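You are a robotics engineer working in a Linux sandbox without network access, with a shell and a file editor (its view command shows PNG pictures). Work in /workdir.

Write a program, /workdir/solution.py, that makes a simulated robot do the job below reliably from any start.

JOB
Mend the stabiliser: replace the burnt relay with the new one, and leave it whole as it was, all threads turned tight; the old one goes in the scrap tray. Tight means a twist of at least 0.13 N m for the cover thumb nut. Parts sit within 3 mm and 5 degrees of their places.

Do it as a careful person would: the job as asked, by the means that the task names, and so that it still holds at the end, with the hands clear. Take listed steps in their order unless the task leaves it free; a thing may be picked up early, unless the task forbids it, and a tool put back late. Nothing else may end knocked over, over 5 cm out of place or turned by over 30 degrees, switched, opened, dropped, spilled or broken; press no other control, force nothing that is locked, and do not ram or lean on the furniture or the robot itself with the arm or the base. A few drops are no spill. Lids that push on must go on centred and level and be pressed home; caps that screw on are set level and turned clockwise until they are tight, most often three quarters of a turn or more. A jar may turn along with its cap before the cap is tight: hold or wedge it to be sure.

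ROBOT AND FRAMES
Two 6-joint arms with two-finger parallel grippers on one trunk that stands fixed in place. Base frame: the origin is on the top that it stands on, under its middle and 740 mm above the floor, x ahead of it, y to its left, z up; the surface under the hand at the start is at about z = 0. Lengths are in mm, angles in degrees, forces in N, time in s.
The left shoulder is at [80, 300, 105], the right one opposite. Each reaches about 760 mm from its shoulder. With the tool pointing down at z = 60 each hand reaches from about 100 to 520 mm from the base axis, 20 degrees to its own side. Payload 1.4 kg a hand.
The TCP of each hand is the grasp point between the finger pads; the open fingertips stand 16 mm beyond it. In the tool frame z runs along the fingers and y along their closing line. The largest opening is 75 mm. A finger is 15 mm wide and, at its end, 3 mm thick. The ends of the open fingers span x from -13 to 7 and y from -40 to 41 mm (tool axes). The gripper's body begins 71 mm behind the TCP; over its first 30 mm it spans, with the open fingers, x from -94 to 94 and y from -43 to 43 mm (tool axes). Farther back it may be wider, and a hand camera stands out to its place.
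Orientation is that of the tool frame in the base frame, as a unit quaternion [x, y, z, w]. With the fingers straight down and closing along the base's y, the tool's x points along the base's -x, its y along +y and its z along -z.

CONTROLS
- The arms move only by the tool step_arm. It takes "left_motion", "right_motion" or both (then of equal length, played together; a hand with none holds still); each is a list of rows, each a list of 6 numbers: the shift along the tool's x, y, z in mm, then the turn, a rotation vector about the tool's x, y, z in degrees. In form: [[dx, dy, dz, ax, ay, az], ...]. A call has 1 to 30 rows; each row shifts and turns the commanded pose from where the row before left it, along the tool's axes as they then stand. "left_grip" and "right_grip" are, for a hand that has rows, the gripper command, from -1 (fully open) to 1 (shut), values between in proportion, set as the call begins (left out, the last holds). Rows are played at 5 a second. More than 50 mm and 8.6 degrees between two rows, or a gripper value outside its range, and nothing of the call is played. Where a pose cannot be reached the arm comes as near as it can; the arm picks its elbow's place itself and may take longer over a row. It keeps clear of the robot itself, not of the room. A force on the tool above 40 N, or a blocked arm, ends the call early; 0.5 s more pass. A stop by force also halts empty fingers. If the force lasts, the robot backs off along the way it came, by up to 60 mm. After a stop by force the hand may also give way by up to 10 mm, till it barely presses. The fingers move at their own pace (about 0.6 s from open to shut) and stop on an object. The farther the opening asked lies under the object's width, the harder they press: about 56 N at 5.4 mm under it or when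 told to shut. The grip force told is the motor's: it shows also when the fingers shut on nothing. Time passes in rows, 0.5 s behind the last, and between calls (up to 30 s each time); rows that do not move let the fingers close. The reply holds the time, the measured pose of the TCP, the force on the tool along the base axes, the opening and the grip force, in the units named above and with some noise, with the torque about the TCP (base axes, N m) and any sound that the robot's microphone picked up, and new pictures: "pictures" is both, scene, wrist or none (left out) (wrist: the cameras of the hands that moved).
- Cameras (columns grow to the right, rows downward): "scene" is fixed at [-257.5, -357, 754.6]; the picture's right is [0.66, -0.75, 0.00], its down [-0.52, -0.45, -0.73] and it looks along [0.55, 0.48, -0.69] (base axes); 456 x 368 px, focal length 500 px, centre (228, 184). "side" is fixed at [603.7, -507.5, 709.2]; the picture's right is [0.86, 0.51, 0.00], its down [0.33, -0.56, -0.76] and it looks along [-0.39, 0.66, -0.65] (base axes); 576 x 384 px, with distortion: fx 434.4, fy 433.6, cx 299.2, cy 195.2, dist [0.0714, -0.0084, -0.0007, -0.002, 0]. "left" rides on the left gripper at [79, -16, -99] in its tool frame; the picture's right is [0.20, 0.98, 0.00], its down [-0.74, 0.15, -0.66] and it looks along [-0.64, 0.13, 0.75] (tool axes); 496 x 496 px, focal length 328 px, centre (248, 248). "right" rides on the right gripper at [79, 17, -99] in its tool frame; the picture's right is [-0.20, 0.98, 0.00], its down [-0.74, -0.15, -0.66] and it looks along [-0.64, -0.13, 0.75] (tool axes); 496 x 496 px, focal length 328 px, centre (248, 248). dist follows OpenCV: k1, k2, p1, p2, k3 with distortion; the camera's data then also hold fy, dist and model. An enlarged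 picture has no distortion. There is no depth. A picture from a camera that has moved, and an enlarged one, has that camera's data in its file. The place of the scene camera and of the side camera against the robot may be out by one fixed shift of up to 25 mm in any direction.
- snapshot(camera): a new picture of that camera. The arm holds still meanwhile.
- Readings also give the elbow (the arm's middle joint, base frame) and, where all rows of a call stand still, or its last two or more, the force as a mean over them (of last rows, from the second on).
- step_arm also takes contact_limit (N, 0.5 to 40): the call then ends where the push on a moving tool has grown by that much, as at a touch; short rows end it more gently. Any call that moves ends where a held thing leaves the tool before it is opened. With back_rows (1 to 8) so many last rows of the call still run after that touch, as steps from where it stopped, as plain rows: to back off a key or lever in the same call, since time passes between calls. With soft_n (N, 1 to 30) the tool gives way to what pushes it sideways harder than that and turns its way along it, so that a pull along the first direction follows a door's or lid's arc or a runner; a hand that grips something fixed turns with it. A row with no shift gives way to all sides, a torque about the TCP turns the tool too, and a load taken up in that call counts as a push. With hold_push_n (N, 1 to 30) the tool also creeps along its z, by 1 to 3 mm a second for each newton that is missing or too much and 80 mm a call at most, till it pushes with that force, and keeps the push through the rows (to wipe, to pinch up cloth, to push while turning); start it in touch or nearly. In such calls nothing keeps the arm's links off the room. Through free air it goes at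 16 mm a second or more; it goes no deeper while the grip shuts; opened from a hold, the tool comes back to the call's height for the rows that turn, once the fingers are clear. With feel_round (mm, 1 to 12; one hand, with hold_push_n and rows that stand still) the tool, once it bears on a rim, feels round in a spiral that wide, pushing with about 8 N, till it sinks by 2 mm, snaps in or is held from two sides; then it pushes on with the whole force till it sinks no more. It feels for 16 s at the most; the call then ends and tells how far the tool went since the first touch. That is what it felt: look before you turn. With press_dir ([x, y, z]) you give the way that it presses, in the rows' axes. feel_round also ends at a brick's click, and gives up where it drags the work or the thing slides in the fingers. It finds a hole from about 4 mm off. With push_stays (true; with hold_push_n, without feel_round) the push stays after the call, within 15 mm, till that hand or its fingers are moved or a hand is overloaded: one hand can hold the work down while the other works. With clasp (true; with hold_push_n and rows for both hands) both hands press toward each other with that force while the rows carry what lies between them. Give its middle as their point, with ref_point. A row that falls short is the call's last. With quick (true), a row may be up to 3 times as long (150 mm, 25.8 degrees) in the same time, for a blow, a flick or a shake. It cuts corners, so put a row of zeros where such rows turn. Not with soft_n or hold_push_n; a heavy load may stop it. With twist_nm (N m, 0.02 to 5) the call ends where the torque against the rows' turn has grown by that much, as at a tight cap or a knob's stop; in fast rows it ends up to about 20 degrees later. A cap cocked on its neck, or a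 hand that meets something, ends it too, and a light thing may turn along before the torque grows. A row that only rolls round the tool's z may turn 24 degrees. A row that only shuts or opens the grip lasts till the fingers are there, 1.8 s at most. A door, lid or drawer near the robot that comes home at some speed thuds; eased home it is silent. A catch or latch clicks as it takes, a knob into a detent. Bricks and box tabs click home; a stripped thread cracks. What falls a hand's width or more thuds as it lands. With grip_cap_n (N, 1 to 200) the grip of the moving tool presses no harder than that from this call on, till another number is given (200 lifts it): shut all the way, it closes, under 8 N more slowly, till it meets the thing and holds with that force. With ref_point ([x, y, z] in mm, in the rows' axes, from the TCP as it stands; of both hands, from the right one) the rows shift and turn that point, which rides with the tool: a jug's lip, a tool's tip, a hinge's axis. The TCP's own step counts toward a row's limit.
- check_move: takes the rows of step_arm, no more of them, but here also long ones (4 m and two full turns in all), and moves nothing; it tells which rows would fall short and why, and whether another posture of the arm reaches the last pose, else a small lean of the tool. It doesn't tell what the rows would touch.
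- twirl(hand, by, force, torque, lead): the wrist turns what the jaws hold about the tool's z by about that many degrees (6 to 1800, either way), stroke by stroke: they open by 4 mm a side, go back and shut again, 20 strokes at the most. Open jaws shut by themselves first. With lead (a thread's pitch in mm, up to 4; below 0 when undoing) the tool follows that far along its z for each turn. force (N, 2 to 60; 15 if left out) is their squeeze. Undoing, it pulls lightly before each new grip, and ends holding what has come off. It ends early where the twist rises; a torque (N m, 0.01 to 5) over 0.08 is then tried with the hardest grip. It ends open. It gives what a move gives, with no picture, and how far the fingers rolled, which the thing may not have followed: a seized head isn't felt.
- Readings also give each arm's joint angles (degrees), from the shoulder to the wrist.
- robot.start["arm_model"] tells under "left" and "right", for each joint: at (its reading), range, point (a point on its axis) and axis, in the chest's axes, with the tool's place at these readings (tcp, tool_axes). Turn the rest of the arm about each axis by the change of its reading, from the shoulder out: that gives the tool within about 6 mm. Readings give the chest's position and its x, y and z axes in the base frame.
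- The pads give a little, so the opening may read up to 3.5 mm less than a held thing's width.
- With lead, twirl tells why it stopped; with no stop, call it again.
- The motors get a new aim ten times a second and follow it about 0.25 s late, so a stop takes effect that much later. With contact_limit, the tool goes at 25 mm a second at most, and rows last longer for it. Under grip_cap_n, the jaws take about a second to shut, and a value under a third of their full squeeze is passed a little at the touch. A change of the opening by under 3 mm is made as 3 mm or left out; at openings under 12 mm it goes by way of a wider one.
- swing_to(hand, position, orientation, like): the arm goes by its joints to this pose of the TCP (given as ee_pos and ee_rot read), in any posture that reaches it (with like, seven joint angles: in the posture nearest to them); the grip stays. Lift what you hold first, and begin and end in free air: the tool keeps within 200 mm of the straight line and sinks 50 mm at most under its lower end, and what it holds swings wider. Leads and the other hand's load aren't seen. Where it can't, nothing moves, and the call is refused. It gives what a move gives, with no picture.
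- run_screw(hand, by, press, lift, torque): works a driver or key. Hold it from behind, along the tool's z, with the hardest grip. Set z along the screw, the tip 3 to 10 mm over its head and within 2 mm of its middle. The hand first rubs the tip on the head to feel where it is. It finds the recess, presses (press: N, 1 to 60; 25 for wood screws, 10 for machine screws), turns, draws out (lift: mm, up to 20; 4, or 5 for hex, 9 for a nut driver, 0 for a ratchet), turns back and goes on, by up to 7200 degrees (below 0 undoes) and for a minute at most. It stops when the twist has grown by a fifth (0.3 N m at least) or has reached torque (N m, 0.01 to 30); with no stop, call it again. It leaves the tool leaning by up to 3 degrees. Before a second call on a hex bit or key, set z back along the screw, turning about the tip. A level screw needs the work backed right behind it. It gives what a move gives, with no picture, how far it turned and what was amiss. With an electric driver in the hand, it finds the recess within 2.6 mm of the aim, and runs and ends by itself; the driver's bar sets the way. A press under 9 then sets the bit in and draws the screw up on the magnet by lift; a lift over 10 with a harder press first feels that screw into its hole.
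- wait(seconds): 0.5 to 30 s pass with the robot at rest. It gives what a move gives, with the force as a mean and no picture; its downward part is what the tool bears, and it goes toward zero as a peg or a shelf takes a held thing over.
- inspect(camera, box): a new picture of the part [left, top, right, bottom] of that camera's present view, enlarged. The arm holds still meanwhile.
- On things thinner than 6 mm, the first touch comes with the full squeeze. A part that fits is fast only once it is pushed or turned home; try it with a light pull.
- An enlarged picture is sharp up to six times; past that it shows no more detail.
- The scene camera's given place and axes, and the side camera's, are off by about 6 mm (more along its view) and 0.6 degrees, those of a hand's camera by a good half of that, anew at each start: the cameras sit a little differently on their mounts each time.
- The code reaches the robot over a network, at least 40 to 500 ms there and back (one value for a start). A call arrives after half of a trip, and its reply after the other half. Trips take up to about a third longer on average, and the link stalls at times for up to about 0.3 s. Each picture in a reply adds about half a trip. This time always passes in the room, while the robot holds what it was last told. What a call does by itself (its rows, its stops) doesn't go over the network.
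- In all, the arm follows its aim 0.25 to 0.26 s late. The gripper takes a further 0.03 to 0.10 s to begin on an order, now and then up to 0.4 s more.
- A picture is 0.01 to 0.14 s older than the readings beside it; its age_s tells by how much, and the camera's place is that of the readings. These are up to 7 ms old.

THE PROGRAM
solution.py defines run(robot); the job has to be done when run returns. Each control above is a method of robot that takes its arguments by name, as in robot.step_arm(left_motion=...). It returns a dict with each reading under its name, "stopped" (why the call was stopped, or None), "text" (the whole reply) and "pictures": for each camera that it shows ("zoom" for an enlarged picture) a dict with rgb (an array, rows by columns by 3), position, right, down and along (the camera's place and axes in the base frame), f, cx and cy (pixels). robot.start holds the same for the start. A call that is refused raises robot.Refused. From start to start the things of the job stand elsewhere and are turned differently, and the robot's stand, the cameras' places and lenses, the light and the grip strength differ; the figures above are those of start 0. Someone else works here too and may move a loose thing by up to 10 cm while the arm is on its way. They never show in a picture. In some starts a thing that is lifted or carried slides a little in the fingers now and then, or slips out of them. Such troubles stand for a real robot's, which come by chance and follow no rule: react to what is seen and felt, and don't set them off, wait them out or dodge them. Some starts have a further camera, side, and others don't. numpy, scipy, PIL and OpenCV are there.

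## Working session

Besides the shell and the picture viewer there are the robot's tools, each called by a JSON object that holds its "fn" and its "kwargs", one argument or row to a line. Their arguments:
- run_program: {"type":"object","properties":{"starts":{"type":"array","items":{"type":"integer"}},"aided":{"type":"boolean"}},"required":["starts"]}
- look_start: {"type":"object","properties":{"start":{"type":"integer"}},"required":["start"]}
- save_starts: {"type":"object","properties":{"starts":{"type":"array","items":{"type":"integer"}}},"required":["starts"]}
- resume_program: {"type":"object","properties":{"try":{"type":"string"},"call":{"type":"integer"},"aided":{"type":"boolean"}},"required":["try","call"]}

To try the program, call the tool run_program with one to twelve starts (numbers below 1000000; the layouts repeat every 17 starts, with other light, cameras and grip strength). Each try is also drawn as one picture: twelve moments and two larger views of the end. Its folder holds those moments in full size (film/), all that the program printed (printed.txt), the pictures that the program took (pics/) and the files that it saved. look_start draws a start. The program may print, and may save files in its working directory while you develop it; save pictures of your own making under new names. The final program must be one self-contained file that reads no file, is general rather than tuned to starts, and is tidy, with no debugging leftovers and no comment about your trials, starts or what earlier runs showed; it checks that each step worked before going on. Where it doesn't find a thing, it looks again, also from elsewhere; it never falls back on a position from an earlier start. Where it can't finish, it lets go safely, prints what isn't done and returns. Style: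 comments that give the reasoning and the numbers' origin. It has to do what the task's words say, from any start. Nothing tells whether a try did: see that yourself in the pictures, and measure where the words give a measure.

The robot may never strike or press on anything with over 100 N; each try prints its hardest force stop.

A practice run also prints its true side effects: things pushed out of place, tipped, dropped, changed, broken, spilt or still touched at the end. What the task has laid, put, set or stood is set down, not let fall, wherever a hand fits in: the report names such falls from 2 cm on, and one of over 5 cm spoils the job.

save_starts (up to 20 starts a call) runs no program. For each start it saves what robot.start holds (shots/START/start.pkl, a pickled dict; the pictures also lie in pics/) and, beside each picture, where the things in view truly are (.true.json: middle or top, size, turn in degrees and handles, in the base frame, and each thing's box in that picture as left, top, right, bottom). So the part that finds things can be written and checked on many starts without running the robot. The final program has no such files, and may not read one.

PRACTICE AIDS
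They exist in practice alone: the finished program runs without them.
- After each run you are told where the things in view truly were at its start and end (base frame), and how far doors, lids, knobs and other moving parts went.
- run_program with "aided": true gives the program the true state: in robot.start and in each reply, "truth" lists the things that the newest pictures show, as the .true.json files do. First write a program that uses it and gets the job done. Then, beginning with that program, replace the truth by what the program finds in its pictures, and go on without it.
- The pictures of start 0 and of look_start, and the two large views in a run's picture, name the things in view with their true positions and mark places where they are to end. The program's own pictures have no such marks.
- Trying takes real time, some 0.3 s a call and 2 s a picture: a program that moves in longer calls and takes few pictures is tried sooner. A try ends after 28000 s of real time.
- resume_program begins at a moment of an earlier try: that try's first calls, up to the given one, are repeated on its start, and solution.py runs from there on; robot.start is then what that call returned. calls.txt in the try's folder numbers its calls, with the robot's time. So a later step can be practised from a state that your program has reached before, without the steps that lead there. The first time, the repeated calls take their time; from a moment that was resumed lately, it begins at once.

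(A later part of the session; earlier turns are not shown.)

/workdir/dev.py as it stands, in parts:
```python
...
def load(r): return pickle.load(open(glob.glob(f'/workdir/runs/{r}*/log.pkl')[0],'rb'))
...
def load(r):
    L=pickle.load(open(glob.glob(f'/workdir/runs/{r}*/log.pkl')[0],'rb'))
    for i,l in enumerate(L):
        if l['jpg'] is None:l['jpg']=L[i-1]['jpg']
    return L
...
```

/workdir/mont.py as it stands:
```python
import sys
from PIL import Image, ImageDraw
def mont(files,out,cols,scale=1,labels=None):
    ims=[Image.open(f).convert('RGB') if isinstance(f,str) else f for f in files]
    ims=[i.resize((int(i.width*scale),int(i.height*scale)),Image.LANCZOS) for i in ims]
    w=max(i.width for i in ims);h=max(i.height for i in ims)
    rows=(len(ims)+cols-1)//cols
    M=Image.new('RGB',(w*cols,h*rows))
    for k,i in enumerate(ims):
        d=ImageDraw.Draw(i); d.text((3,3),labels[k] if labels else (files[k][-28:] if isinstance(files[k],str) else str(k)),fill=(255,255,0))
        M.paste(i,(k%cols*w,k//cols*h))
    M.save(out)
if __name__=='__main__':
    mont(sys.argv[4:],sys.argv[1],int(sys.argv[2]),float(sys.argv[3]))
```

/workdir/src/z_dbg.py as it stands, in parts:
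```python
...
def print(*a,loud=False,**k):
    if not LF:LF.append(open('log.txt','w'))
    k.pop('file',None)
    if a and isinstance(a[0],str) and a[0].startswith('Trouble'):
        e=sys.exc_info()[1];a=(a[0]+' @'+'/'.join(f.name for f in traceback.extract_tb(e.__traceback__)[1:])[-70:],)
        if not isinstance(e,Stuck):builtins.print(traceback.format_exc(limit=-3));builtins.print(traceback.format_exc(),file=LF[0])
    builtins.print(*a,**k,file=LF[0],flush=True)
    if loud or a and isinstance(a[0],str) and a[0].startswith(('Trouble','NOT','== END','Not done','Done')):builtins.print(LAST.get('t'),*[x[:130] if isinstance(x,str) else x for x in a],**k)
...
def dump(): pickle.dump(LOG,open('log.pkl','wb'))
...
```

```bash
cd /workdir && for s in 129 130 137 136; do echo == $s; cat runs/052_start$s/printed.txt; python3 - <<EOF
import re
L=open('/workdir/runs/052_start$s/calls.txt').read().split('\n')
print(len(L),[l for l in L if 'snapshot' in l][-12:])
EOF
ls runs/052_start$s/pics | grep png | sed 's/.png//' | tr '\n' ' ' | sed 's/_zoom/z/g' | cut -c300-; echo; done
```

```text
== 129
Trouble: the tray can't be found.
Done.
758 ['111 161.6 s snapshot', '116 168.5 s snapshot', '121 174.6 s snapshot', '122 174.9 s snapshot', '125 178.4 s snapshot', '127 180.8 s snapshot', '131 186.4 s snapshot', '134 190.5 s snapshot', '137 194.3 s snapshot', '143 202.5 s snapshot', '145 204.9 s snapshot', '147 206.1 s snapshot']
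 085_left 090_right 092_right 094_scene 095z 096_scene 097_side 098z 100_left 104_left 108_right 112_left 115_right 121_right 124_right 125z 132_left 137_right 143_scene 144_side 145z 147_left 149_left 154_right 157_left 160_right 167_right 170_right 171z 172_scene 173z 178z 183z 184z 185z 189z 190z 191z 196z 199z 252z 267z 274z 277z 328z 341z 345z 352z 369z 378z 385z 386z 388z 389z 397z 403z 442z 443z 445z 462z 463z 468z 469z 470z 473z 480z 490z 491z 495z 496z 515z 516z 520z 528z 537z 538z 543z 544z 571z 578z 584z 592z 606z 607z 611z 612z 639z 646z 653z 663z 664z 669z 670z 727z 728z 734z 742z 750z 751z 753z 754z 806z 807z 

== 130
Trouble: the first nut isn't on its stud.
Trouble: the cover slipped out of the fingers.
Trouble: the first nut slipped out of the fingers.
Done.
782 ['70 104.2 s snapshot', '74 110.4 s snapshot', '76 112.7 s snapshot', '78 117.5 s snapshot', '80 118.6 s snapshot', '82 119.9 s snapshot', '128 188.3 s snapshot', '134 195.3 s snapshot', '514 769.4 s snapshot', '516 773.0 s snapshot', '607 893.3 s snapshot', '613 900.0 s snapshot']
 085_left 090_right 092_right 094_scene 095z 096_scene 097z 098_scene 099z 102z 107z 108z 109z 114z 115z 116z 125z 128z 143z 151_scene 152z 156z 157_scene 158z 160z 161z 162z 165z 169z 216z 230z 234z 237z 287z 301z 310z 316z 333z 342z 349z 350z 352z 353z 356z 365z 413z 414z 416z 430z 431z 436z 437z 438z 445z 452z 461z 462z 464z 465z 483z 484z 492z 496z 506z 507z 510z 511z 532z 539z 545z 550z 561_scene 562z 563_side 564z 568z 569z 570z 575z 581z 590z 601z 602z 607z 608z 632z 640z 647z 656_scene 657z 661z 662_scene 663z 666z 667z 668z 671z 678z 688z 689z 692z 693z 748z 749z 755z 763z 772z 773z 777z 778z 830z 831z 

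== 137
Trouble: the first nut isn't on its stud.
Done.
880 ['57 95.5 s snapshot', '63 102.5 s snapshot', '64 102.7 s snapshot', '67 106.6 s snapshot', '69 109.0 s snapshot', '74 116.2 s snapshot', '76 118.6 s snapshot', '78 123.3 s snapshot', '80 124.5 s snapshot', '82 126.1 s snapshot', '645 978.6 s snapshot', '651 985.9 s snapshot']
 085_left 091_right 093_right 095_scene 096z 097_scene 098z 099_scene 100z 102z 107z 108z 109z 116z 117z 118z 122z 125z 182z 195z 203z 206z 260z 275z 281z 287z 302z 312z 318z 319z 321z 322z 331z 338z 377z 378z 380z 397z 398z 406z 407z 408z 419z 429z 444z 459z 460z 461z 471z 477z 489z 490z 495z 496z 516z 517z 521z 528z 537z 538z 540z 541z 564z 567z 573z 578z 590z 591z 594z 595z 622z 626z 633z 641z 642z 644z 645z 692z 698_scene 699z 703z 704_scene 705z 707z 708z 709z 712z 715z 762z 775z 777z 785z 794z 795z 800z 801z 852z 853z 859z 865z 877z 878z 880z 881z 931z 932z 

== 136
Trouble: the second nut doesn't show in its place.
Done.
723 ['64 99.5 s snapshot', '67 103.1 s snapshot', '69 105.4 s snapshot', '73 111.7 s snapshot', '75 113.9 s snapshot', '78 119.2 s snapshot', '80 120.2 s snapshot', '82 121.8 s snapshot', '626 896.9 s snapshot', '632 903.7 s snapshot', '633 904.1 s snapshot', '638 911.1 s snapshot']
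 085_left 090_right 092_right 095_scene 096z 097_scene 098z 099_scene 100z 102z 106z 107z 108z 113z 114z 115z 120z 123z 177z 190z 198z 201z 250z 263z 267z 278z 293z 302z 310z 311z 317z 318z 322z 328z 366z 367z 369z 384z 385z 391z 392z 393z 396z 403z 411z 428z 429z 430z 433z 441z 449z 450z 455z 456z 476z 477z 480z 487z 497z 498z 503z 504z 525z 528z 537z 542z 553z 554z 557z 558z 583z 590z 597z 607z 608z 611z 612z 665z 666z 674z 679_scene 680z 684z 685_scene 686_side 691_right 692z 694z 695z 696z 699z 706z 715z 716z 719z 720z 771z 772z 
```

```bash
cd /workdir && P=runs/052_start130/pics; Q=runs/052_start137/pics; python3 mont.py v/a.png 5 0.64 $P/{125,128,143,156,160}_zoom.png $Q/{641,642,644,645,692,703,707,709,712,715}_zoom.png;  sed -n 108,135p runs/052_start130/calls.txt | tr '\n' ';'; echo;  sed -n 590,650p runs/052_start137/calls.txt | tr '\n' ';'
```

```text
108 154.2 s inspect;109 155.4 s step_arm;110 157.5 s step_arm;111 158.4 s step_arm;112 159.2 s step_arm;113 162.5 s step_arm;114 164.0 s step_arm;115 166.8 s step_arm;116 167.7 s step_arm;117 170.6 s step_arm;118 172.0 s step_arm;119 173.5 s step_arm;120 175.0 s step_arm;121 175.2 s inspect;122 176.5 s step_arm;123 178.0 s step_arm;124 178.9 s step_arm;125 182.1 s step_arm;126 185.3 s step_arm;127 188.2 s step_arm;128 188.3 s snapshot;129 188.7 s inspect;130 191.5 s step_arm;131 193.2 s step_arm;132 194.9 s step_arm;133 195.0 s inspect;134 195.3 s snapshot;135 195.8 s inspect;
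590 862.5 s inspect;591 862.8 s inspect;592 864.0 s step_arm;593 864.2 s inspect;594 864.5 s inspect;595 865.5 s step_arm;596 866.4 s step_arm;597 867.3 s step_arm;598 868.2 s step_arm;599 869.1 s step_arm;600 870.0 s step_arm;601 871.5 s step_arm;602 872.4 s step_arm;603 873.3 s step_arm;604 875.2 s step_arm;605 876.1 s step_arm;606 877.0 s step_arm;607 882.3 s step_arm;608 885.6 s step_arm;609 886.5 s step_arm;610 891.4 s step_arm;611 894.9 s step_arm;612 895.8 s step_arm;613 901.1 s step_arm;614 904.4 s step_arm;615 905.3 s step_arm;616 911.2 s step_arm;617 914.5 s step_arm;618 915.4 s step_arm;619 916.3 s step_arm;620 921.8 s step_arm;621 925.1 s step_arm;622 925.9 s step_arm;623 930.2 s step_arm;624 933.6 s step_arm;625 934.5 s step_arm;626 940.0 s step_arm;627 943.6 s step_arm;628 944.6 s step_arm;629 945.5 s step_arm;630 949.8 s step_arm;631 953.1 s step_arm;632 954.0 s step_arm;633 958.7 s step_arm;634 962.1 s step_arm;635 963.0 s step_arm;636 963.9 s step_arm;637 967.7 s step_arm;638 969.0 s step_arm;639 969.2 s inspect;640 971.0 s step_arm;641 972.3 s step_arm;642 973.8 s step_arm;643 976.1 s step_arm;644 978.4 s step_arm;645 978.6 s snapshot;646 979.0 s inspect;647 981.7 s step_arm;648 983.6 s step_arm;649 985.3 s step_arm;650 985.5 s inspect;
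```

View /workdir/v/a.png

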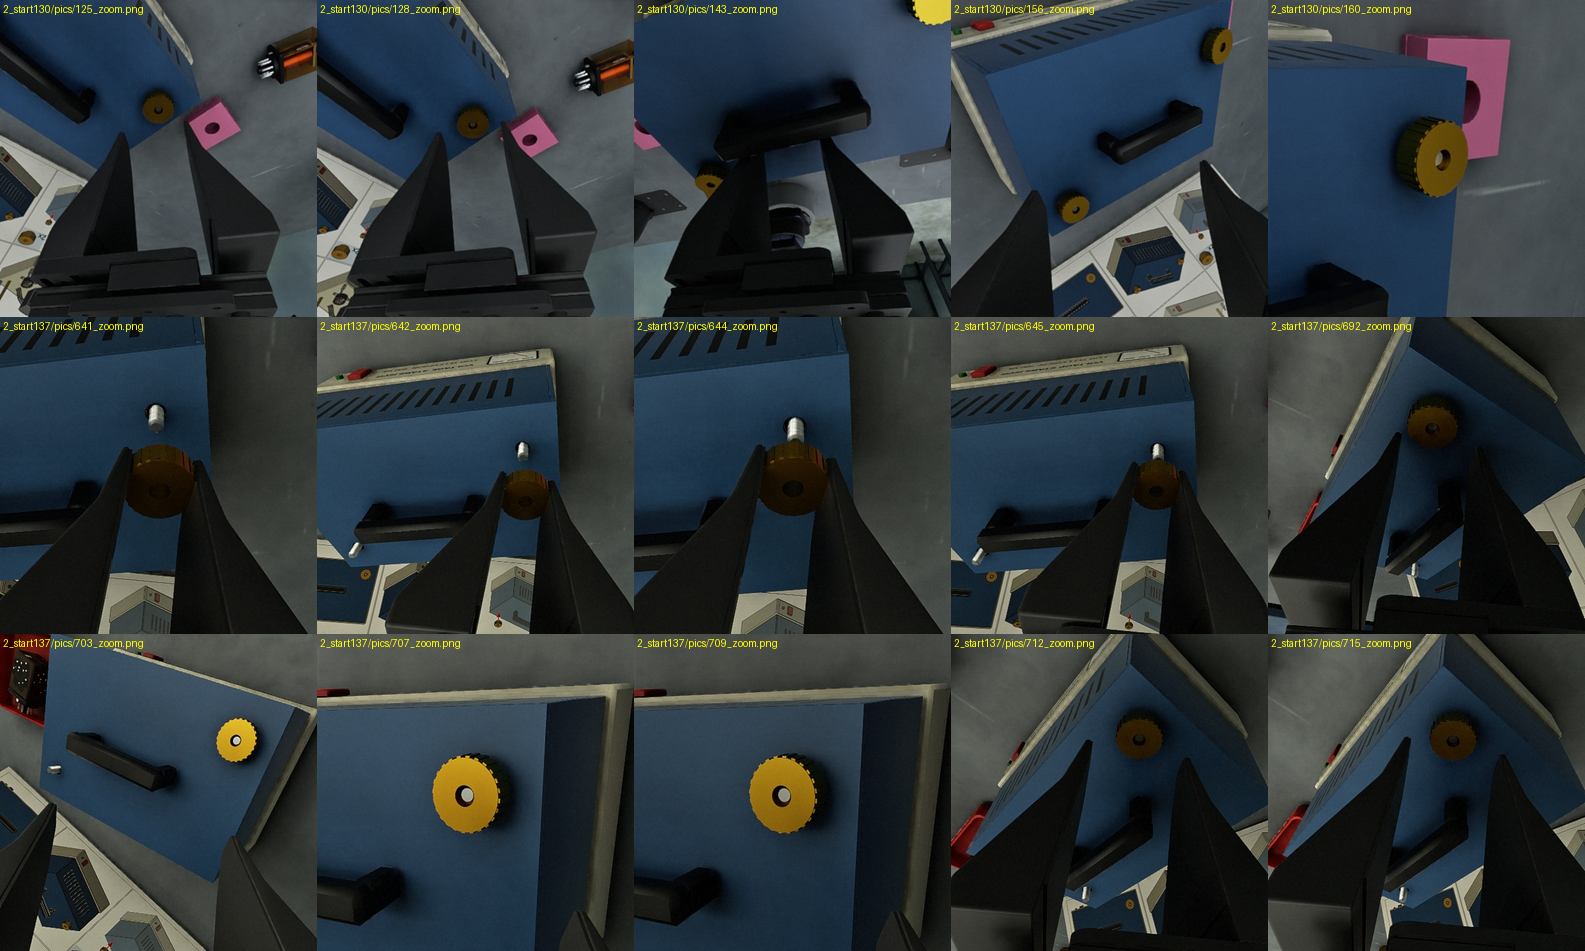

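```bash
cd /workdir && cat > solution.py <<'EOF'
def run(robot):
    print(robot.start.get('text'))
    robot.snapshot(camera='left');robot.snapshot(camera='right')
EOF
sed -n 100,122p runs/052_start130/calls.txt | tr '\n' ';'; ls runs/052_start130/pics | grep '^1[0-4].*png' | tr '\n' ' '
```

```text
100 145.5 s step_arm;101 146.6 s step_arm;102 148.6 s step_arm;103 150.5 s step_arm;104 152.1 s step_arm;105 152.3 s inspect;106 153.2 s step_arm;107 154.1 s step_arm;108 154.2 s inspect;109 155.4 s step_arm;110 157.5 s step_arm;111 158.4 s step_arm;112 159.2 s step_arm;113 162.5 s step_arm;114 164.0 s step_arm;115 166.8 s step_arm;116 167.7 s step_arm;117 170.6 s step_arm;118 172.0 s step_arm;119 173.5 s step_arm;120 175.0 s step_arm;121 175.2 s inspect;122 176.5 s step_arm;102_zoom.png 107_zoom.png 108_zoom.png 109_zoom.png 114_zoom.png 115_zoom.png 116_zoom.png 125_zoom.png 128_zoom.png 143_zoom.png 
```

{"fn": "resume_program", "kwargs": {
  "try": "052_start130",
  "call": 113,
  "aided": true
}}

```text
start 130: the program ran to its end; ended at 163 s after 2 calls; force stops 0; side effects: wj cover nut is still touched; picture: runs/056_start130/film.png
truly, at the start (base frame, mm): stabiliser cover middle [253.0, -90.0, 99.0], turned -90.0 degrees; new relay middle [109.0, 83.0, 18.0], turned 164.0 degrees; cover thumb nut middle [289.0, -162.0, 129.0], turned -90.0 degrees; cover thumb nut middle [217.0, -18.0, 129.0], turned -90.0 degrees; scrap top [238.0, -320.0, 4.0], turned -90.0 degrees; scrap tray middle [238.0, -320.0, 13.0], turned -90.0 degrees; voltage stabiliser middle [253.0, -90.0, 67.0], turned -90.0 degrees; relay holder middle [223.0, 110.0, 10.0], turned -90.0 degrees; leaflet middle [580.0, -45.0, 133.0], turned -87.0 degrees
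truly, at the end (base frame, mm): stabiliser cover middle [253.0, -90.0, 99.0], turned -90.0 degrees; new relay middle [109.0, 83.0, 18.0], turned 164.0 degrees; cover thumb nut middle [289.0, -162.0, 129.0], turned -90.0 degrees; cover thumb nut middle [217.0, -18.0, 129.0], turned 147.0 degrees; scrap top [238.0, -320.0, 4.0], turned -90.0 degrees; voltage stabiliser middle [253.0, -90.0, 67.0], turned -90.0 degrees; relay holder middle [223.0, 110.0, 10.0], turned -90.0 degrees; scrap tray middle [238.0, -320.0, 13.0], turned -90.0 degrees; leaflet middle [580.0, -45.0, 133.0], turned -87.0 degrees
t: 162.5
left_ee_pos: [245.5, 357.5, 227.9]
left_ee_rot: [-0.138, 0.972, 0.024, 0.189]
left_force: [1.1, -1.1, -1.1]
left_wrist_torque: [-0.03, -0.04, 0.01]
left_opening: 75.1
left_grasp_force: 0.1
left_joint angles: [-17.7, -21.9, 0.0, 98.0, 81.9, 89.2, -1.3]
left_elbow: [-14.9, 275.9, 350.0]
right_ee_pos: [210.8, -15.7, 141.0]
right_ee_rot: [0.999, -0.034, -0.022, -0.013]
right_force: [-2.1, 3.2, 3.7]
right_wrist_torque: [0.36, 0.07, -0.1]
right_opening: 19.4
right_grasp_force: 51.4
right_joint angles: [68.1, 7.0, 0.0, 93.2, 79.3, 87.2, -108.1]
right_elbow: [79.1, -252.0, 366.8]
right joints allow a turn about the tool's z of: [240.0, 0.0]
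chest position: [0.0, -0.1, 105.1]
chest axes: [[1.0, 0.0, 0.0], [0.0, 1.0, 0.0], [0.0, 0.0, 1.0]]
```

{"fn": "resume_program", "kwargs": {
  "try": "052_start130",
  "call": 114,
  "aided": true
}}

```text
start 130: the program ran to its end; ended at 164 s after 2 calls; force stops 0; side effects: none; picture: runs/057_start130/film.png
truly, at the start (base frame, mm): stabiliser cover middle [253.0, -90.0, 99.0], turned -90.0 degrees; new relay middle [109.0, 83.0, 18.0], turned 164.0 degrees; cover thumb nut middle [289.0, -162.0, 129.0], turned -90.0 degrees; cover thumb nut middle [217.0, -18.0, 129.0], turned -90.0 degrees; scrap top [238.0, -320.0, 4.0], turned -90.0 degrees; scrap tray middle [238.0, -320.0, 13.0], turned -90.0 degrees; voltage stabiliser middle [253.0, -90.0, 67.0], turned -90.0 degrees; relay holder middle [223.0, 110.0, 10.0], turned -90.0 degrees; leaflet middle [580.0, -45.0, 133.0], turned -87.0 degrees
truly, at the end (base frame, mm): stabiliser cover middle [253.0, -90.0, 99.0], turned -90.0 degrees; new relay middle [109.0, 83.0, 18.0], turned 164.0 degrees; cover thumb nut middle [289.0, -162.0, 129.0], turned -90.0 degrees; cover thumb nut middle [217.0, -18.0, 129.0], turned 147.0 degrees; scrap top [238.0, -320.0, 4.0], turned -90.0 degrees; voltage stabiliser middle [253.0, -90.0, 67.0], turned -90.0 degrees; relay holder middle [223.0, 110.0, 10.0], turned -90.0 degrees; scrap tray middle [238.0, -320.0, 13.0], turned -90.0 degrees; leaflet middle [580.0, -45.0, 133.0], turned -87.0 degrees
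t: 164.0
left_ee_pos: [245.4, 357.5, 228.0]
left_ee_rot: [-0.138, 0.972, 0.024, 0.19]
left_force: [1.1, -1.2, -1.1]
left_wrist_torque: [-0.03, -0.04, 0.02]
left_opening: 75.1
left_grasp_force: 0.1
left_joint angles: [-17.7, -21.9, 0.0, 98.0, 81.9, 89.2, -1.3]
left_elbow: [-14.9, 275.9, 350.0]
right_ee_pos: [210.0, -15.5, 141.0]
right_ee_rot: [0.999, -0.032, -0.022, -0.013]
right_force: [-0.9, -0.3, 0.1]
right_wrist_torque: [0.01, 0.0, -0.03]
right_opening: 38.4
right_grasp_force: 0.1
right_joint angles: [68.2, 7.0, 0.0, 93.2, 79.4, 87.1, -108.2]
right_elbow: [79.1, -252.0, 366.8]
right hand out of reach, approached as far as the arm can: row 1 (row 1: the arm can't take that pose from this posture; short by 0.0 mm and 3.0 degrees)
right joints allow a turn about the tool's z of: [240.0, 0.0]
chest position: [0.0, -0.1, 105.1]
chest axes: [[1.0, 0.0, 0.0], [0.0, 1.0, 0.0], [0.0, 0.0, 1.0]]
```

{"fn": "resume_program", "kwargs": {
  "try": "052_start130",
  "call": 117,
  "aided": true
}}

```text
start 130: the program ran to its end; ended at 171 s after 2 calls; force stops 0; side effects: wj cover is still touched; picture: runs/058_start130/film.png
truly, at the start (base frame, mm): stabiliser cover middle [253.0, -90.0, 99.0], turned -90.0 degrees; new relay middle [109.0, 83.0, 18.0], turned 164.0 degrees; cover thumb nut middle [289.0, -162.0, 129.0], turned -90.0 degrees; cover thumb nut middle [217.0, -18.0, 129.0], turned -90.0 degrees; scrap top [238.0, -320.0, 4.0], turned -90.0 degrees; scrap tray middle [238.0, -320.0, 13.0], turned -90.0 degrees; voltage stabiliser middle [253.0, -90.0, 67.0], turned -90.0 degrees; relay holder middle [223.0, 110.0, 10.0], turned -90.0 degrees; leaflet middle [580.0, -45.0, 133.0], turned -87.0 degrees
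truly, at the end (base frame, mm): stabiliser cover middle [253.0, -90.0, 99.0], turned -90.0 degrees; new relay middle [109.0, 83.0, 18.0], turned 164.0 degrees; cover thumb nut middle [289.0, -162.0, 129.0], turned -90.0 degrees; cover thumb nut middle [217.0, -18.0, 129.0], turned 115.0 degrees; scrap top [238.0, -320.0, 4.0], turned -90.0 degrees; voltage stabiliser middle [253.0, -90.0, 67.0], turned -90.0 degrees; relay holder middle [223.0, 110.0, 10.0], turned -90.0 degrees; scrap tray middle [238.0, -320.0, 13.0], turned -90.0 degrees; leaflet middle [580.0, -45.0, 133.0], turned -87.0 degrees
t: 170.6
left_ee_pos: [245.5, 357.6, 228.3]
left_ee_rot: [-0.139, 0.972, 0.025, 0.19]
left_force: [1.1, -1.1, -0.9]
left_wrist_torque: [-0.03, -0.04, 0.02]
left_opening: 75.1
left_grasp_force: 0.1
left_joint angles: [-17.7, -21.9, 0.0, 97.9, 81.9, 89.2, -1.3]
left_elbow: [-14.9, 275.9, 350.0]
right_ee_pos: [241.1, -68.3, 140.2]
right_ee_rot: [0.998, -0.045, -0.029, -0.027]
right_force: [-3.3, 7.3, 2.8]
right_wrist_torque: [-0.21, -0.12, -0.12]
right_opening: 38.8
right_grasp_force: 1.7
right_joint angles: [57.1, -0.8, 0.0, 101.5, 78.4, 85.7, -117.8]
right_elbow: [69.1, -286.0, 368.8]
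right hand out of reach, approached as far as the arm can: row 11 (row 11: joint 6 at its end (1 is at the shoulder); short by 3.0 mm and 7.0 degrees)
right joints allow a turn about the tool's z of: [250.0, 0.0]
chest position: [0.0, -0.1, 105.1]
chest axes: [[1.0, 0.0, 0.0], [0.0, 1.0, 0.0], [0.0, 0.0, 1.0]]
```

{"fn": "resume_program", "kwargs": {
  "try": "052_start137",
  "call": 637,
  "aided": true
}}

```text
start 137: the program ran to its end; ended at 968 s after 2 calls; force stops 0; side effects: wj cover nut is still touched; picture: runs/059_start137/film.png
truly, at the start (base frame, mm): stabiliser cover middle [203.0, 60.0, 99.0], turned -90.0 degrees; new relay middle [7.0, 127.0, 18.0], turned -131.0 degrees; cover thumb nut middle [239.0, -12.0, 129.0], turned -90.0 degrees; cover thumb nut middle [167.0, 132.0, 129.0], turned -90.0 degrees; scrap top [188.0, -170.0, 4.0], turned -90.0 degrees; scrap tray middle [188.0, -170.0, 13.0], turned -90.0 degrees; relay holder middle [173.0, 260.0, 10.0], turned -90.0 degrees; leaflet middle [470.0, -48.0, 133.0], turned -104.0 degrees; voltage stabiliser middle [203.0, 60.0, 67.0], turned -90.0 degrees
truly, at the end (base frame, mm): stabiliser cover middle [201.0, 58.0, 99.0], turned -90.0 degrees; new relay middle [188.0, 13.0, 81.0], turned -90.0 degrees; cover thumb nut middle [450.0, -400.0, 7.0], turned -76.0 degrees; cover thumb nut middle [163.0, 131.0, 129.0], turned 96.0 degrees; burnt relay middle [202.0, -172.0, 22.0], turned 76.0 degrees; scrap top [191.0, -170.0, 4.0], turned -90.0 degrees; voltage stabiliser middle [200.0, 59.0, 67.0], turned -90.0 degrees; relay holder middle [171.0, 260.0, 10.0], turned -90.0 degrees; scrap tray middle [191.0, -170.0, 13.0], turned -90.0 degrees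; leaflet middle [470.0, -48.0, 133.0], turned -104.0 degrees
t: 967.7
left_ee_pos: [177.3, 104.6, 149.9]
left_ee_rot: [0.574, 0.814, -0.011, 0.084]
left_force: [0.1, -0.6, 1.3]
left_wrist_torque: [0.01, -0.1, -0.04]
left_opening: 4.5
left_grasp_force: 0.0
left_joint angles: [63.0, -8.3, 0.0, 105.9, 73.3, 93.4, -7.6]
left_elbow: [52.0, 316.2, 366.0]
right_ee_pos: [242.0, -357.1, 233.6]
right_ee_rot: [0.14, 0.971, -0.028, 0.19]
right_force: [-0.2, -0.1, -0.7]
right_wrist_torque: [0.0, 0.01, -0.02]
right_opening: 75.0
right_grasp_force: 0.1
right_joint angles: [-17.5, -22.1, 0.0, 96.6, 83.3, 89.7, -1.0]
right_elbow: [-16.1, -276.1, 350.1]
left joints allow a turn about the tool's z of: [120.0, -130.0]
chest position: [0.1, 0.1, 105.0]
chest axes: [[1.0, 0.0, 0.0], [0.0, 1.0, 0.0], [0.0, 0.0, 1.0]]
stopped in row 10 (left hand): the torque grew by the amount asked; the commanded pose is now the measured one
```

```bash
cd /workdir && grep -h "out of reach" runs/0{49,50,51,53}_*/steps.txt | sed 's/^[0-9]* [0-9.]* //' | awk '{a=$1; sub(/.*\| /,""); print a, $0}' | sed 's/[0-9][0-9.]*/N/g' | cut -c1-200 | sort | uniq -c | sort -rn | head -30; grep -h "stroke" runs/0{50,51,53}_*/log.txt | head -30; grep -c . runs/05[01]_*/steps.txt | head -3
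```

```text
     72 pull/keep_bearing/bear left hand out of reach, approached as far as the arm can: row N (row N: the arm would meet the robot's body; short by N mm and N degrees) / left joints allow a turn about the to
      9 pull/hold_down/keep_bearing/bear left hand out of reach, approached as far as the arm can: row N (row N: the arm would meet the robot's body; short by N mm and N degrees) / left joints allow a turn ab
      2 screw_on/rest right hand out of reach, approached as far as the arm can: row N (row N: the arm can't take that pose from this posture; short by N mm and N degrees) / right joints allow a turn about th
      2 plug/fetch/leave/stand_up/insert/move left hand out of reach, approached as far as the arm can: row N (row N: joint N at its end (N is at the shoulder); short by N mm and N degrees) / left joints allo
      1 screw_on/tighten/stroke/sweep left hand out of reach, approached as far as the arm can: row N (row N: the arm can't take that pose from this posture; short by N mm and N degrees) / left joints allow a
      1 recover/retreat/park_both/park/go left hand out of reach, approached as far as the arm can: row N (row N: joint N at its end (N is at the shoulder); short by N mm and N degrees) / left joints allow a 
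      1 put_cover_on/insert/carry_over/go left hand out of reach, approached as far as the arm can: row N (row N: the arm can't take that pose from this posture; short by N mm and N degrees) / left joints all
      1 plug/fetch/leave/set_down/carry_over/go right hand out of reach, approached as far as the arm can: row N (row N: the arm would meet the other arm; short by N mm and N degrees) / right joints allow a t
      1 ake_cover_off/put_aside/leave/set_down/let_go/rest right hand out of reach, approached as far as the arm can: row N (row N: the arm can't take that pose from this posture; short by N mm and N degrees)
      1 ake_cover_off/put_aside/leave/set_down/let_go/rest left hand out of reach, approached as far as the arm can: row N (row N: the arm can't take that pose from this posture; short by N mm and N degrees) 
   stroke (np.float64(116.0), np.float64(-116.0)) [-0.2  0.8 -0.1] [ 4.3 -2.6  2.8] -0.03 19.9 -114 []
   stroke (np.float64(116.0), np.float64(-116.0)) [0.8 2.  0.1] [-0.4  0.7  0. ] -0.05 20.1 -114 []
   stroke (np.float64(116.0), np.float64(-116.0)) [-0.5 -0.3  0.5] [-0.2  0.1  0.8] -0.07 20.4 -114 []
   stroke (np.float64(116.0), np.float64(-116.0)) [0.1 0.9 0.6] [ 0.2 -0.6  0.1] -0.09 20.6 -114 []
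   stroke (np.float64(116.0), np.float64(-116.0)) [-0.1  0.4  0.4] [1.8 1.5 1.3] -0.08 20.7 -114 []
   stroke (np.float64(116.0), np.float64(-116.0)) [0.2 1.  0. ] [0.2 0.5 0.3] -0.08 20.6 -114 []
   stroke (np.float64(116.0), np.float64(-116.0)) [0.1 0.6 0.5] [ 1.4 -2.3  3.8] -0.08 19.9 -114 []
   stroke (np.float64(116.0), np.float64(-116.0)) [-0.4  0.4  0.4] [ 2.5 -0.9  0.8] -0.1 19.4 -114 []
   stroke (np.float64(116.0), np.float64(-116.0)) [0.2 1.1 0.9] [ 0.3  0.1 -0.2] -0.08 19.3 -114 []
   stroke (np.float64(116.0), np.float64(-116.0)) [ 0.5  1.3 -0.2] [ 2.4 -3.4  3.1] -0.09 19.4 -115 []
   stroke (np.float64(116.0), np.float64(-116.0)) [ 1.1 -0.1 -1.7] [4.4 3.6 3.3] -0.06 19.4 -115 []
   stroke (np.float64(116.0), np.float64(-116.0)) [ 0.4 -0.4  0.9] [1.5 2.9 0.3] -0.09 19.4 -114 []
   stroke (np.float64(116.0), np.float64(-116.0)) [-0.8  0.1  1. ] [4.4 6.8 5.1] -0.07 19.3 -115 []
   stroke (np.float64(116.0), np.float64(-116.0)) [0.4 0.  0. ] [2.3 1.3 3.2] -0.08 19.4 -115 []
   stroke (np.float64(116.0), np.float64(-116.0)) [0.4 0.3 0.1] [ 2.   0.8 -0.1] -0.06 19.4 -115 []
   stroke (np.float64(116.0), np.float64(-116.0)) [-0.7  0.4  1.2] [1.3 2.2 2.2] -0.1 19.4 -114 []
   stroke (np.float64(116.0), np.float64(-116.0)) [-1.   0.5  0.3] [4.4 5.3 3.7] -0.07 19.3 -114 []
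   stroke (np.float64(116.0), np.float64(-116.0)) [0.1 0.1 1.3] [4.  4.1 3.3] -0.06 19.5 -115 []
   stroke (np.float64(116.0), np.float64(-116.0)) [-0.5  0.  -0.1] [3.4 4.2 3.6] -0.04 19.4 -114 []
   stroke (np.float64(116.0), np.float64(-116.0)) [0.1 0.3 1.1] [0.1 1.3 0.1] -0.06 19.4 -115 []
   stroke (np.float64(-116.0), np.float64(116.0), 30) [ 0.2  1.1 -0.3] [ 1.7 -4.9  3.4] 0.06 20.8 115 []
   stroke (np.float64(-116.0), np.float64(116.0), 30) [ 0.2  1.1 -1. ] [-0.3 -2.   2. ] 0.03 19.7 115 []
   stroke (np.float64(-116.0), np.float64(116.0), 30) [ 1.3  1.2 -1.6] [ 1.2 -2.  -0.5] 0.1 19.8 115 []
   stroke (np.float64(-116.0), np.float64(116.0), 30) [-0.8  0.6 -0. ] [ 3.2 -3.5  2.4] 0.07 19.6 115 []
   stroke (np.float64(-116.0), np.float64(116.0), 30) [ 2.   1.5 -1.2] [-0.8 -1.5  2.6] 0.06 19.8 115 []
   stroke (np.float64(-116.0), np.float64(116.0), 30) [-0.5  0.9 -0.8] [ 2.5 -3.6  3. ] 0.04 19.7 115 []
   stroke (np.float64(-116.0), np.float64(116.0), 30) [ 0.8  0.9 -0.9] [1.2 0.3 1. ] 0.05 19.8 115 []
   stroke (np.float64(-116.0), np.float64(116.0), 30) [ 0.6  1.2 -1.2] [ 1.1  0.3 -0.4] 0.08 19.8 115 []
   stroke (np.float64(-116.0), np.float64(116.0), 30) [-1.1  0.3 -0.8] [ 3.3 -3.9  2.1] 0.09 19.7 114 []
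   ! 889.1 stopped in row 10 (left hand): the torque grew by the amount asked; the commanded pose is now the measured one  screw_on/stroke/sweep
runs/050_start106/steps.txt:552
runs/050_start107/steps.txt:559
runs/050_start108/steps.txt:625
```

```bash
cd /workdir && P=runs/052_start129/pics; python3 mont.py v/a.png 5 0.64 $P/{094_scene,095_zoom,096_scene,097_side,098_zoom,100_left,108_right,115_right,124_right,125_zoom,143_scene,145_zoom,170_right,171_zoom,173_zoom}.png
```

```text
(no output)
```

View /workdir/v/a.png

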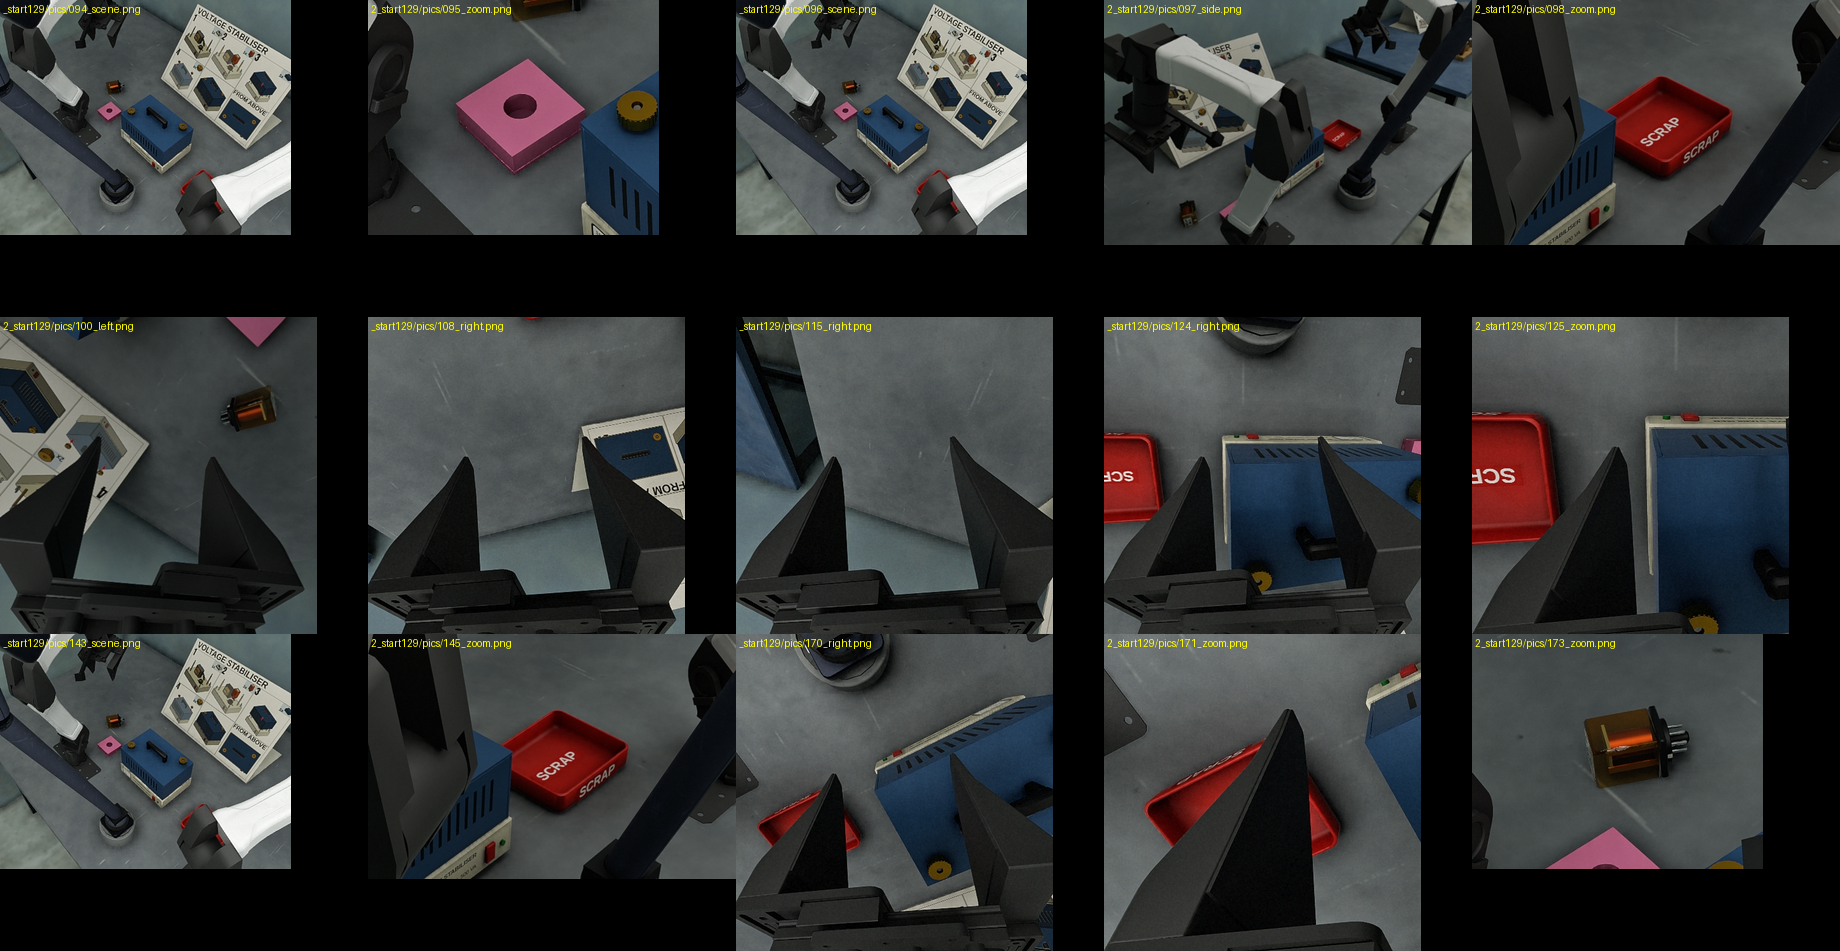

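```bash
cd /workdir && grep -n "identify\|== [12]" runs/053_start129/log.txt | head -20; for d in runs/05[01]_*; do echo $d $(grep "== [12]" $d/log.txt | awk '{print $(NF-2)}' | tr '\n' ' ') $(sed -n '/== 1/,/== 2/p' $d/log.txt | grep identify | awk '{print $3 "-" $4}' | tr '\n' ' '); done
```

```text
4:   [28] identify scene cover [168.   36.   45.6] 0.98 214 [183.6  60.3  83.8] 0
11:== 1 find the parts call 75 t 113.5 real 91
12:   [67] identify scene holder [168. 260.   0.] 0.93 99 [173.6 261.7  10. ] 0
13:   [94] identify side tray [ 200. -180.    0.] 0.61 83 [ 190.2 -174.4    2. ] 0
14:   [110] identify scene new relay [244. 328.   0.] 0.8 107 [253.4 340.3  17.5] 90
17:   [139] identify right tray [ 190.2 -174.4    0. ] 0.79 108 [ 187.  -169.2    2. ] 0
20:   [173] identify left new relay [253.4 340.3   0. ] 0.88 116 [255.  342.2  17.5] 90
22:== 2 undo the first nut call 96 t 133.9 real 115
96:   [372] identify scene burnt relay [184.  -4.  46.] 0.43 101 [189.9  13.   70.3] 180
97:   [549] identify scene burnt relay [ 324. -184.    0.] 0.83 25 [ 316.  -195.6   17.5] 90
99:   [566] identify right burnt relay [ 316.  -195.6    0. ] 0.77 134 [ 317.  -193.9   17.5] 90
117:   [592] identify left new relay [255.1 342.2   0. ] 0.88 113 [254.4 342.3  17.5] 90
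128:   [614] identify left new relay [293.7 306.2   0. ] 0.86 154 [293.5 307.   17.5] 90
183:== 10 tighten the first nut call 570 t 791.8 real 880
210:== 11 tighten the second nut call 652 t 931.6 real 1040
257:== 12 clear the hands call 813 t 1142.2 real 1280
runs/050_start106 116.3 138.9 747.4 898.6 1037.8 scene-holder scene-tray scene-new right-tray left-new
runs/050_start107 145.2 178.2 891.9 1054.8 1218.5 side-holder scene-tray side-tray side-new right-tray left-new
runs/050_start108 119.0 157.5 795.9 956.1 1086.5 scene-holder scene-tray right-tray scene-new right-tray left-new
runs/050_start109 124.9 161.8 786.2 921.9 1056.6 scene-holder scene-tray side-tray right-tray scene-new right-tray left-new
runs/050_start110 148.7 179.5 984.8 1141.9 1307.4 scene-holder scene-tray side-new right-tray right-new
runs/050_start111
runs/050_start112 126.6 149.7 858.3 1005.0 1149.3 scene-holder scene-tray scene-new right-tray left-new
runs/050_start113 121.5 159.8 810.2 958.8 1096.7 scene-holder scene-tray side-tray right-tray scene-new right-tray left-new
runs/050_start114 139.4 169.9 1061.1 1361.0 1604.7 left-holder scene-tray scene-new right-tray left-new left-first left-first scene-cover side-second right-second
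runs/050_start115 122.8 145.9 825.1 965.0 1113.2 scene-holder scene-tray scene-new right-tray left-new
runs/050_start116 121.8 164.6 840.9 997.7 1165.1 scene-holder scene-tray right-tray scene-new right-tray left-new
runs/050_start117 108.5 178.2 762.9 894.1 1075.2 left-holder scene-tray right-tray right-new right-tray left-new
runs/051_start111 125.0 146.4 786.5 936.7 1085.5 scene-holder scene-tray scene-new right-tray left-new
runs/051_start118 121.0 240.6 880.5 1024.4 1199.9 scene-holder scene-holder scene-holder right-holder right-tray right-tray right-new right-tray left-new scene-cover right-second right-second
runs/051_start119 131.6 154.3 827.9 976.3 1152.5 scene-holder scene-tray scene-new right-tray left-new
runs/051_start120 146.8 225.6 1039.2 1198.0 1460.9 scene-holder side-tray right-tray scene-new right-tray left-new
runs/051_start121 128.5 156.6 750.4 892.7 1030.6 left-holder scene-tray scene-new right-tray right-new
runs/051_start122 111.9 131.4 755.3 893.2 1050.8 scene-holder scene-tray scene-new right-tray left-new
runs/051_start123 130.0 152.6 867.6 1019.6 1304.1 scene-holder scene-tray scene-new right-tray left-new
runs/051_start124 120.8 144.2 795.5 943.7 1106.9 scene-holder scene-tray scene-new right-tray left-new
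runs/051_start125 125.8 154.4 907.2 1056.2 1331.9 side-holder scene-tray side-tray scene-new right-tray left-new right-second left-second
runs/051_start126 117.6 175.8 829.3 972.8 1113.7 left-holder scene-tray right-new right-tray left-new
runs/051_start127 127.5 157.3 876.0 1026.0 1174.5 scene-holder scene-tray left-new right-tray right-new
runs/051_start128 150.0 175.4 993.0 1161.2 1319.8 scene-holder scene-tray scene-new right-tray left-new
```

```bash
cd /workdir && python3 dev.py 053_start129 94 139 110; sed -n 4,11p runs/053_start129/log.txt | cut -c1-250
```

```text
   [28] identify scene cover [168.   36.   45.6] 0.98 214 [183.6  60.3  83.8] 0
  leaflet [502.  42.  -0.] -90 truth ([515.0, 53.0, 133.0], -93.0, 0)
  S [202.4  59.2   0.    0.    0.    0. ] ([203.0, 60.0, 67.0], -90.0, 0) [ 0.2  0.5  0.4 -1.8  0.8  2.7 -0.1 -0.6  0.5  0.  -0.7] [-0.1 -0.3 -0.2 -0.6 -0.9  1.5  0.1  0.6  0.2 -0.1  0.3] [ 1.3  0.4 -5.1] [ 1.3 -0.   0.8]
   [49] survey cover 0.98 214 [-19.7   1.4  -3.9   0.3   0.6  -0.5]
   [50] survey cover 1.0 58 [-9.4  3.5 -7.6 -0.   0.1 -0.1]
   [62] survey  0.67 794 [-17.4  -0.5   1.1  -0.   -2.6  -1.6]
  leaflet [514.6  54.3   0.1] -93 truth ([515.0, 53.0, 133.0], -93.0, 0)
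== 1 find the parts call 75 t 113.5 real 91
```

View /workdir/v/a.png

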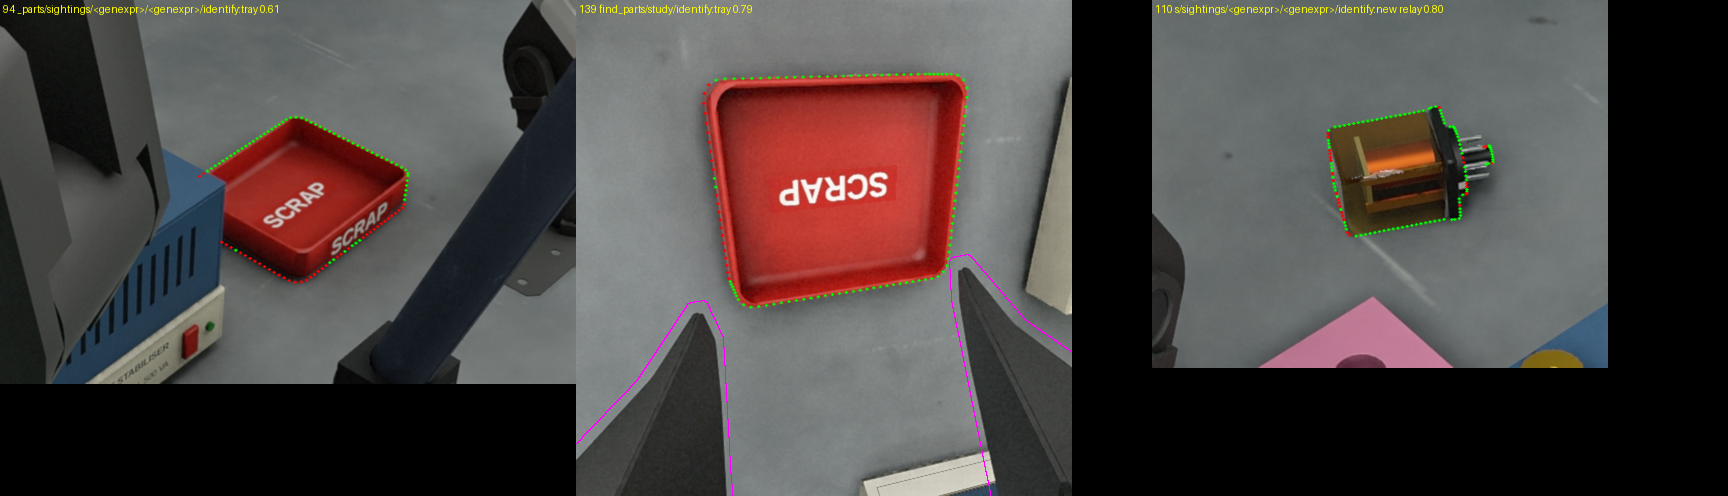

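```bash
cd /workdir && sed -n 20,60p dev.py; cat > x/t9.py <<'EOF'
from dev import *
items=[]
for d in sorted(glob.glob('runs/05[013]_*/log.pkl')):
    L=pickle.load(open(d,'rb'));last={}
    for k,e in enumerate(L):
        if e['tag'].endswith(':tray') and e.get('quality',0)>0.55 and e['count']>50:last[e['id'],e['t']]=k
    for k in last.values():
        items.append((getview(L,k),L[k]['fit'],L[k]['edges'],L[k]['quality'],d[5:17],k))
print(len(items),np.mean([i[3] for i in items]))
pickle.dump(items[::2],open('/tmp/tray.pkl','wb'))
EOF
grep -n "^def " dev.py
```

```text
def keepmask(view,T,edges):
    X = carry(T, edges[:, :3]);uv = view.pixel(X)
    along = view.pixel(X + 0.01 * edges[:, 3:6] @ T[:3, :3].T) - uv
    return (X[:, 2] > 20) & view.shows(uv) & (np.linalg.norm(along, axis=1) * X[:, 2] > 0.002 * view.f)
def refine(groups,D,sig,gates=(3,3,2,2,1.5,1.5,1.2,1.2),verbose=True):
    """groups: dicts(views=[(view,shape(eye,D))],T,cov,[T0]); D: dict of params; sig: dict of prior sigmas"""
    names=list(sig);D=dict(D);D0=dict(D);n=len(names)
    for g in groups: g.setdefault('T0',g['T'].copy())
    for gate in gates:
        S=np.diag([1/sig[k]**2 for k in names]);b=S@np.array([D0[k]-D[k] for k in names]);back=[];rs=[]
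        for g in groups:
            Js,Ks,os,ws=[],[],[],[]
            for v,shape in g['views']:
                loc=inv(v.T)@g['T'];eye=inv(loc)[:3,3];E=shape(eye,D)
                f=edge_profiles(v,loc,E,int(max(10,3*gate)))
                if f is None: continue
                keep=keepmask(v,loc,E);off,tr=edge_offsets(f[0],f[1],gate);K=np.zeros((len(off),n))
                for i,k in enumerate(names):
                    for h in(.01,-.01):
                        E2=shape(eye,{**D,k:D[k]+h})
                        if E2.shape==E.shape:
                            d=((v.pixel(carry(loc,E2[keep,:3]))-f[4])*f[5]).sum(1)/h
                            if abs(d).max()<200:K[:,i]=d;break
                Js.append(f[2]);Ks.append(K);os.append(off);ws.append(f[3]*tr/(1+(off/(.5*gate))**2)**2)
            if not Js: back.append(None);continue
            J,K,o,w=map(np.concatenate,(Js,Ks,os,ws));rs.append((w@o**2,w.sum()))
            P=np.linalg.inv(g['cov']);H=J.T@(w[:,None]*J)+P;C=J.T@(w[:,None]*K);r=J.T@(w*o)-P@unscrew(inv(g['T0'])@g['T'])
            Hi=np.linalg.inv(H);S+=K.T@(w[:,None]*K)-C.T@Hi@C;b+=K.T@(w*o)-C.T@Hi@r;back.append((Hi,C,r))
        d=np.linalg.solve(S,b)
        for k,x in zip(names,d):D[k]+=x
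        for g,bk in zip(groups,back):
            if bk:g['T']=g['T']@screw(bk[0]@(bk[2]-bk[1]@d));g['post']=bk[0]
    rs=np.array(rs).sum(0);sd=np.sqrt(np.diag(np.linalg.inv(S)))
    if verbose:print('rms',round(np.sqrt(rs[0]/rs[1]),3),' '.join(f'{k}={D[k]:.2f}({s:.2f})' for k,s in zip(names,sd)))
    return D
def load(r):
    L=pickle.load(open(glob.glob(f'/workdir/runs/{r}*/log.pkl')[0],'rb'))
    for i,l in enumerate(L):
        if l['jpg'] is None:l['jpg']=L[i-1]['jpg']
    return L
def asview(l):
6:def show(view,items,sc=1,gamma=.7):
19:def load(r): return pickle.load(open(glob.glob(f'/workdir/runs/{r}*/log.pkl')[0],'rb'))
20:def keepmask(view,T,edges):
24:def refine(groups,D,sig,gates=(3,3,2,2,1.5,1.5,1.2,1.2),verbose=True):
55:def load(r):
60:def asview(l):
63:def shows(r,idx=None,cols=4,sc=.9,out='v/a.png'):
```

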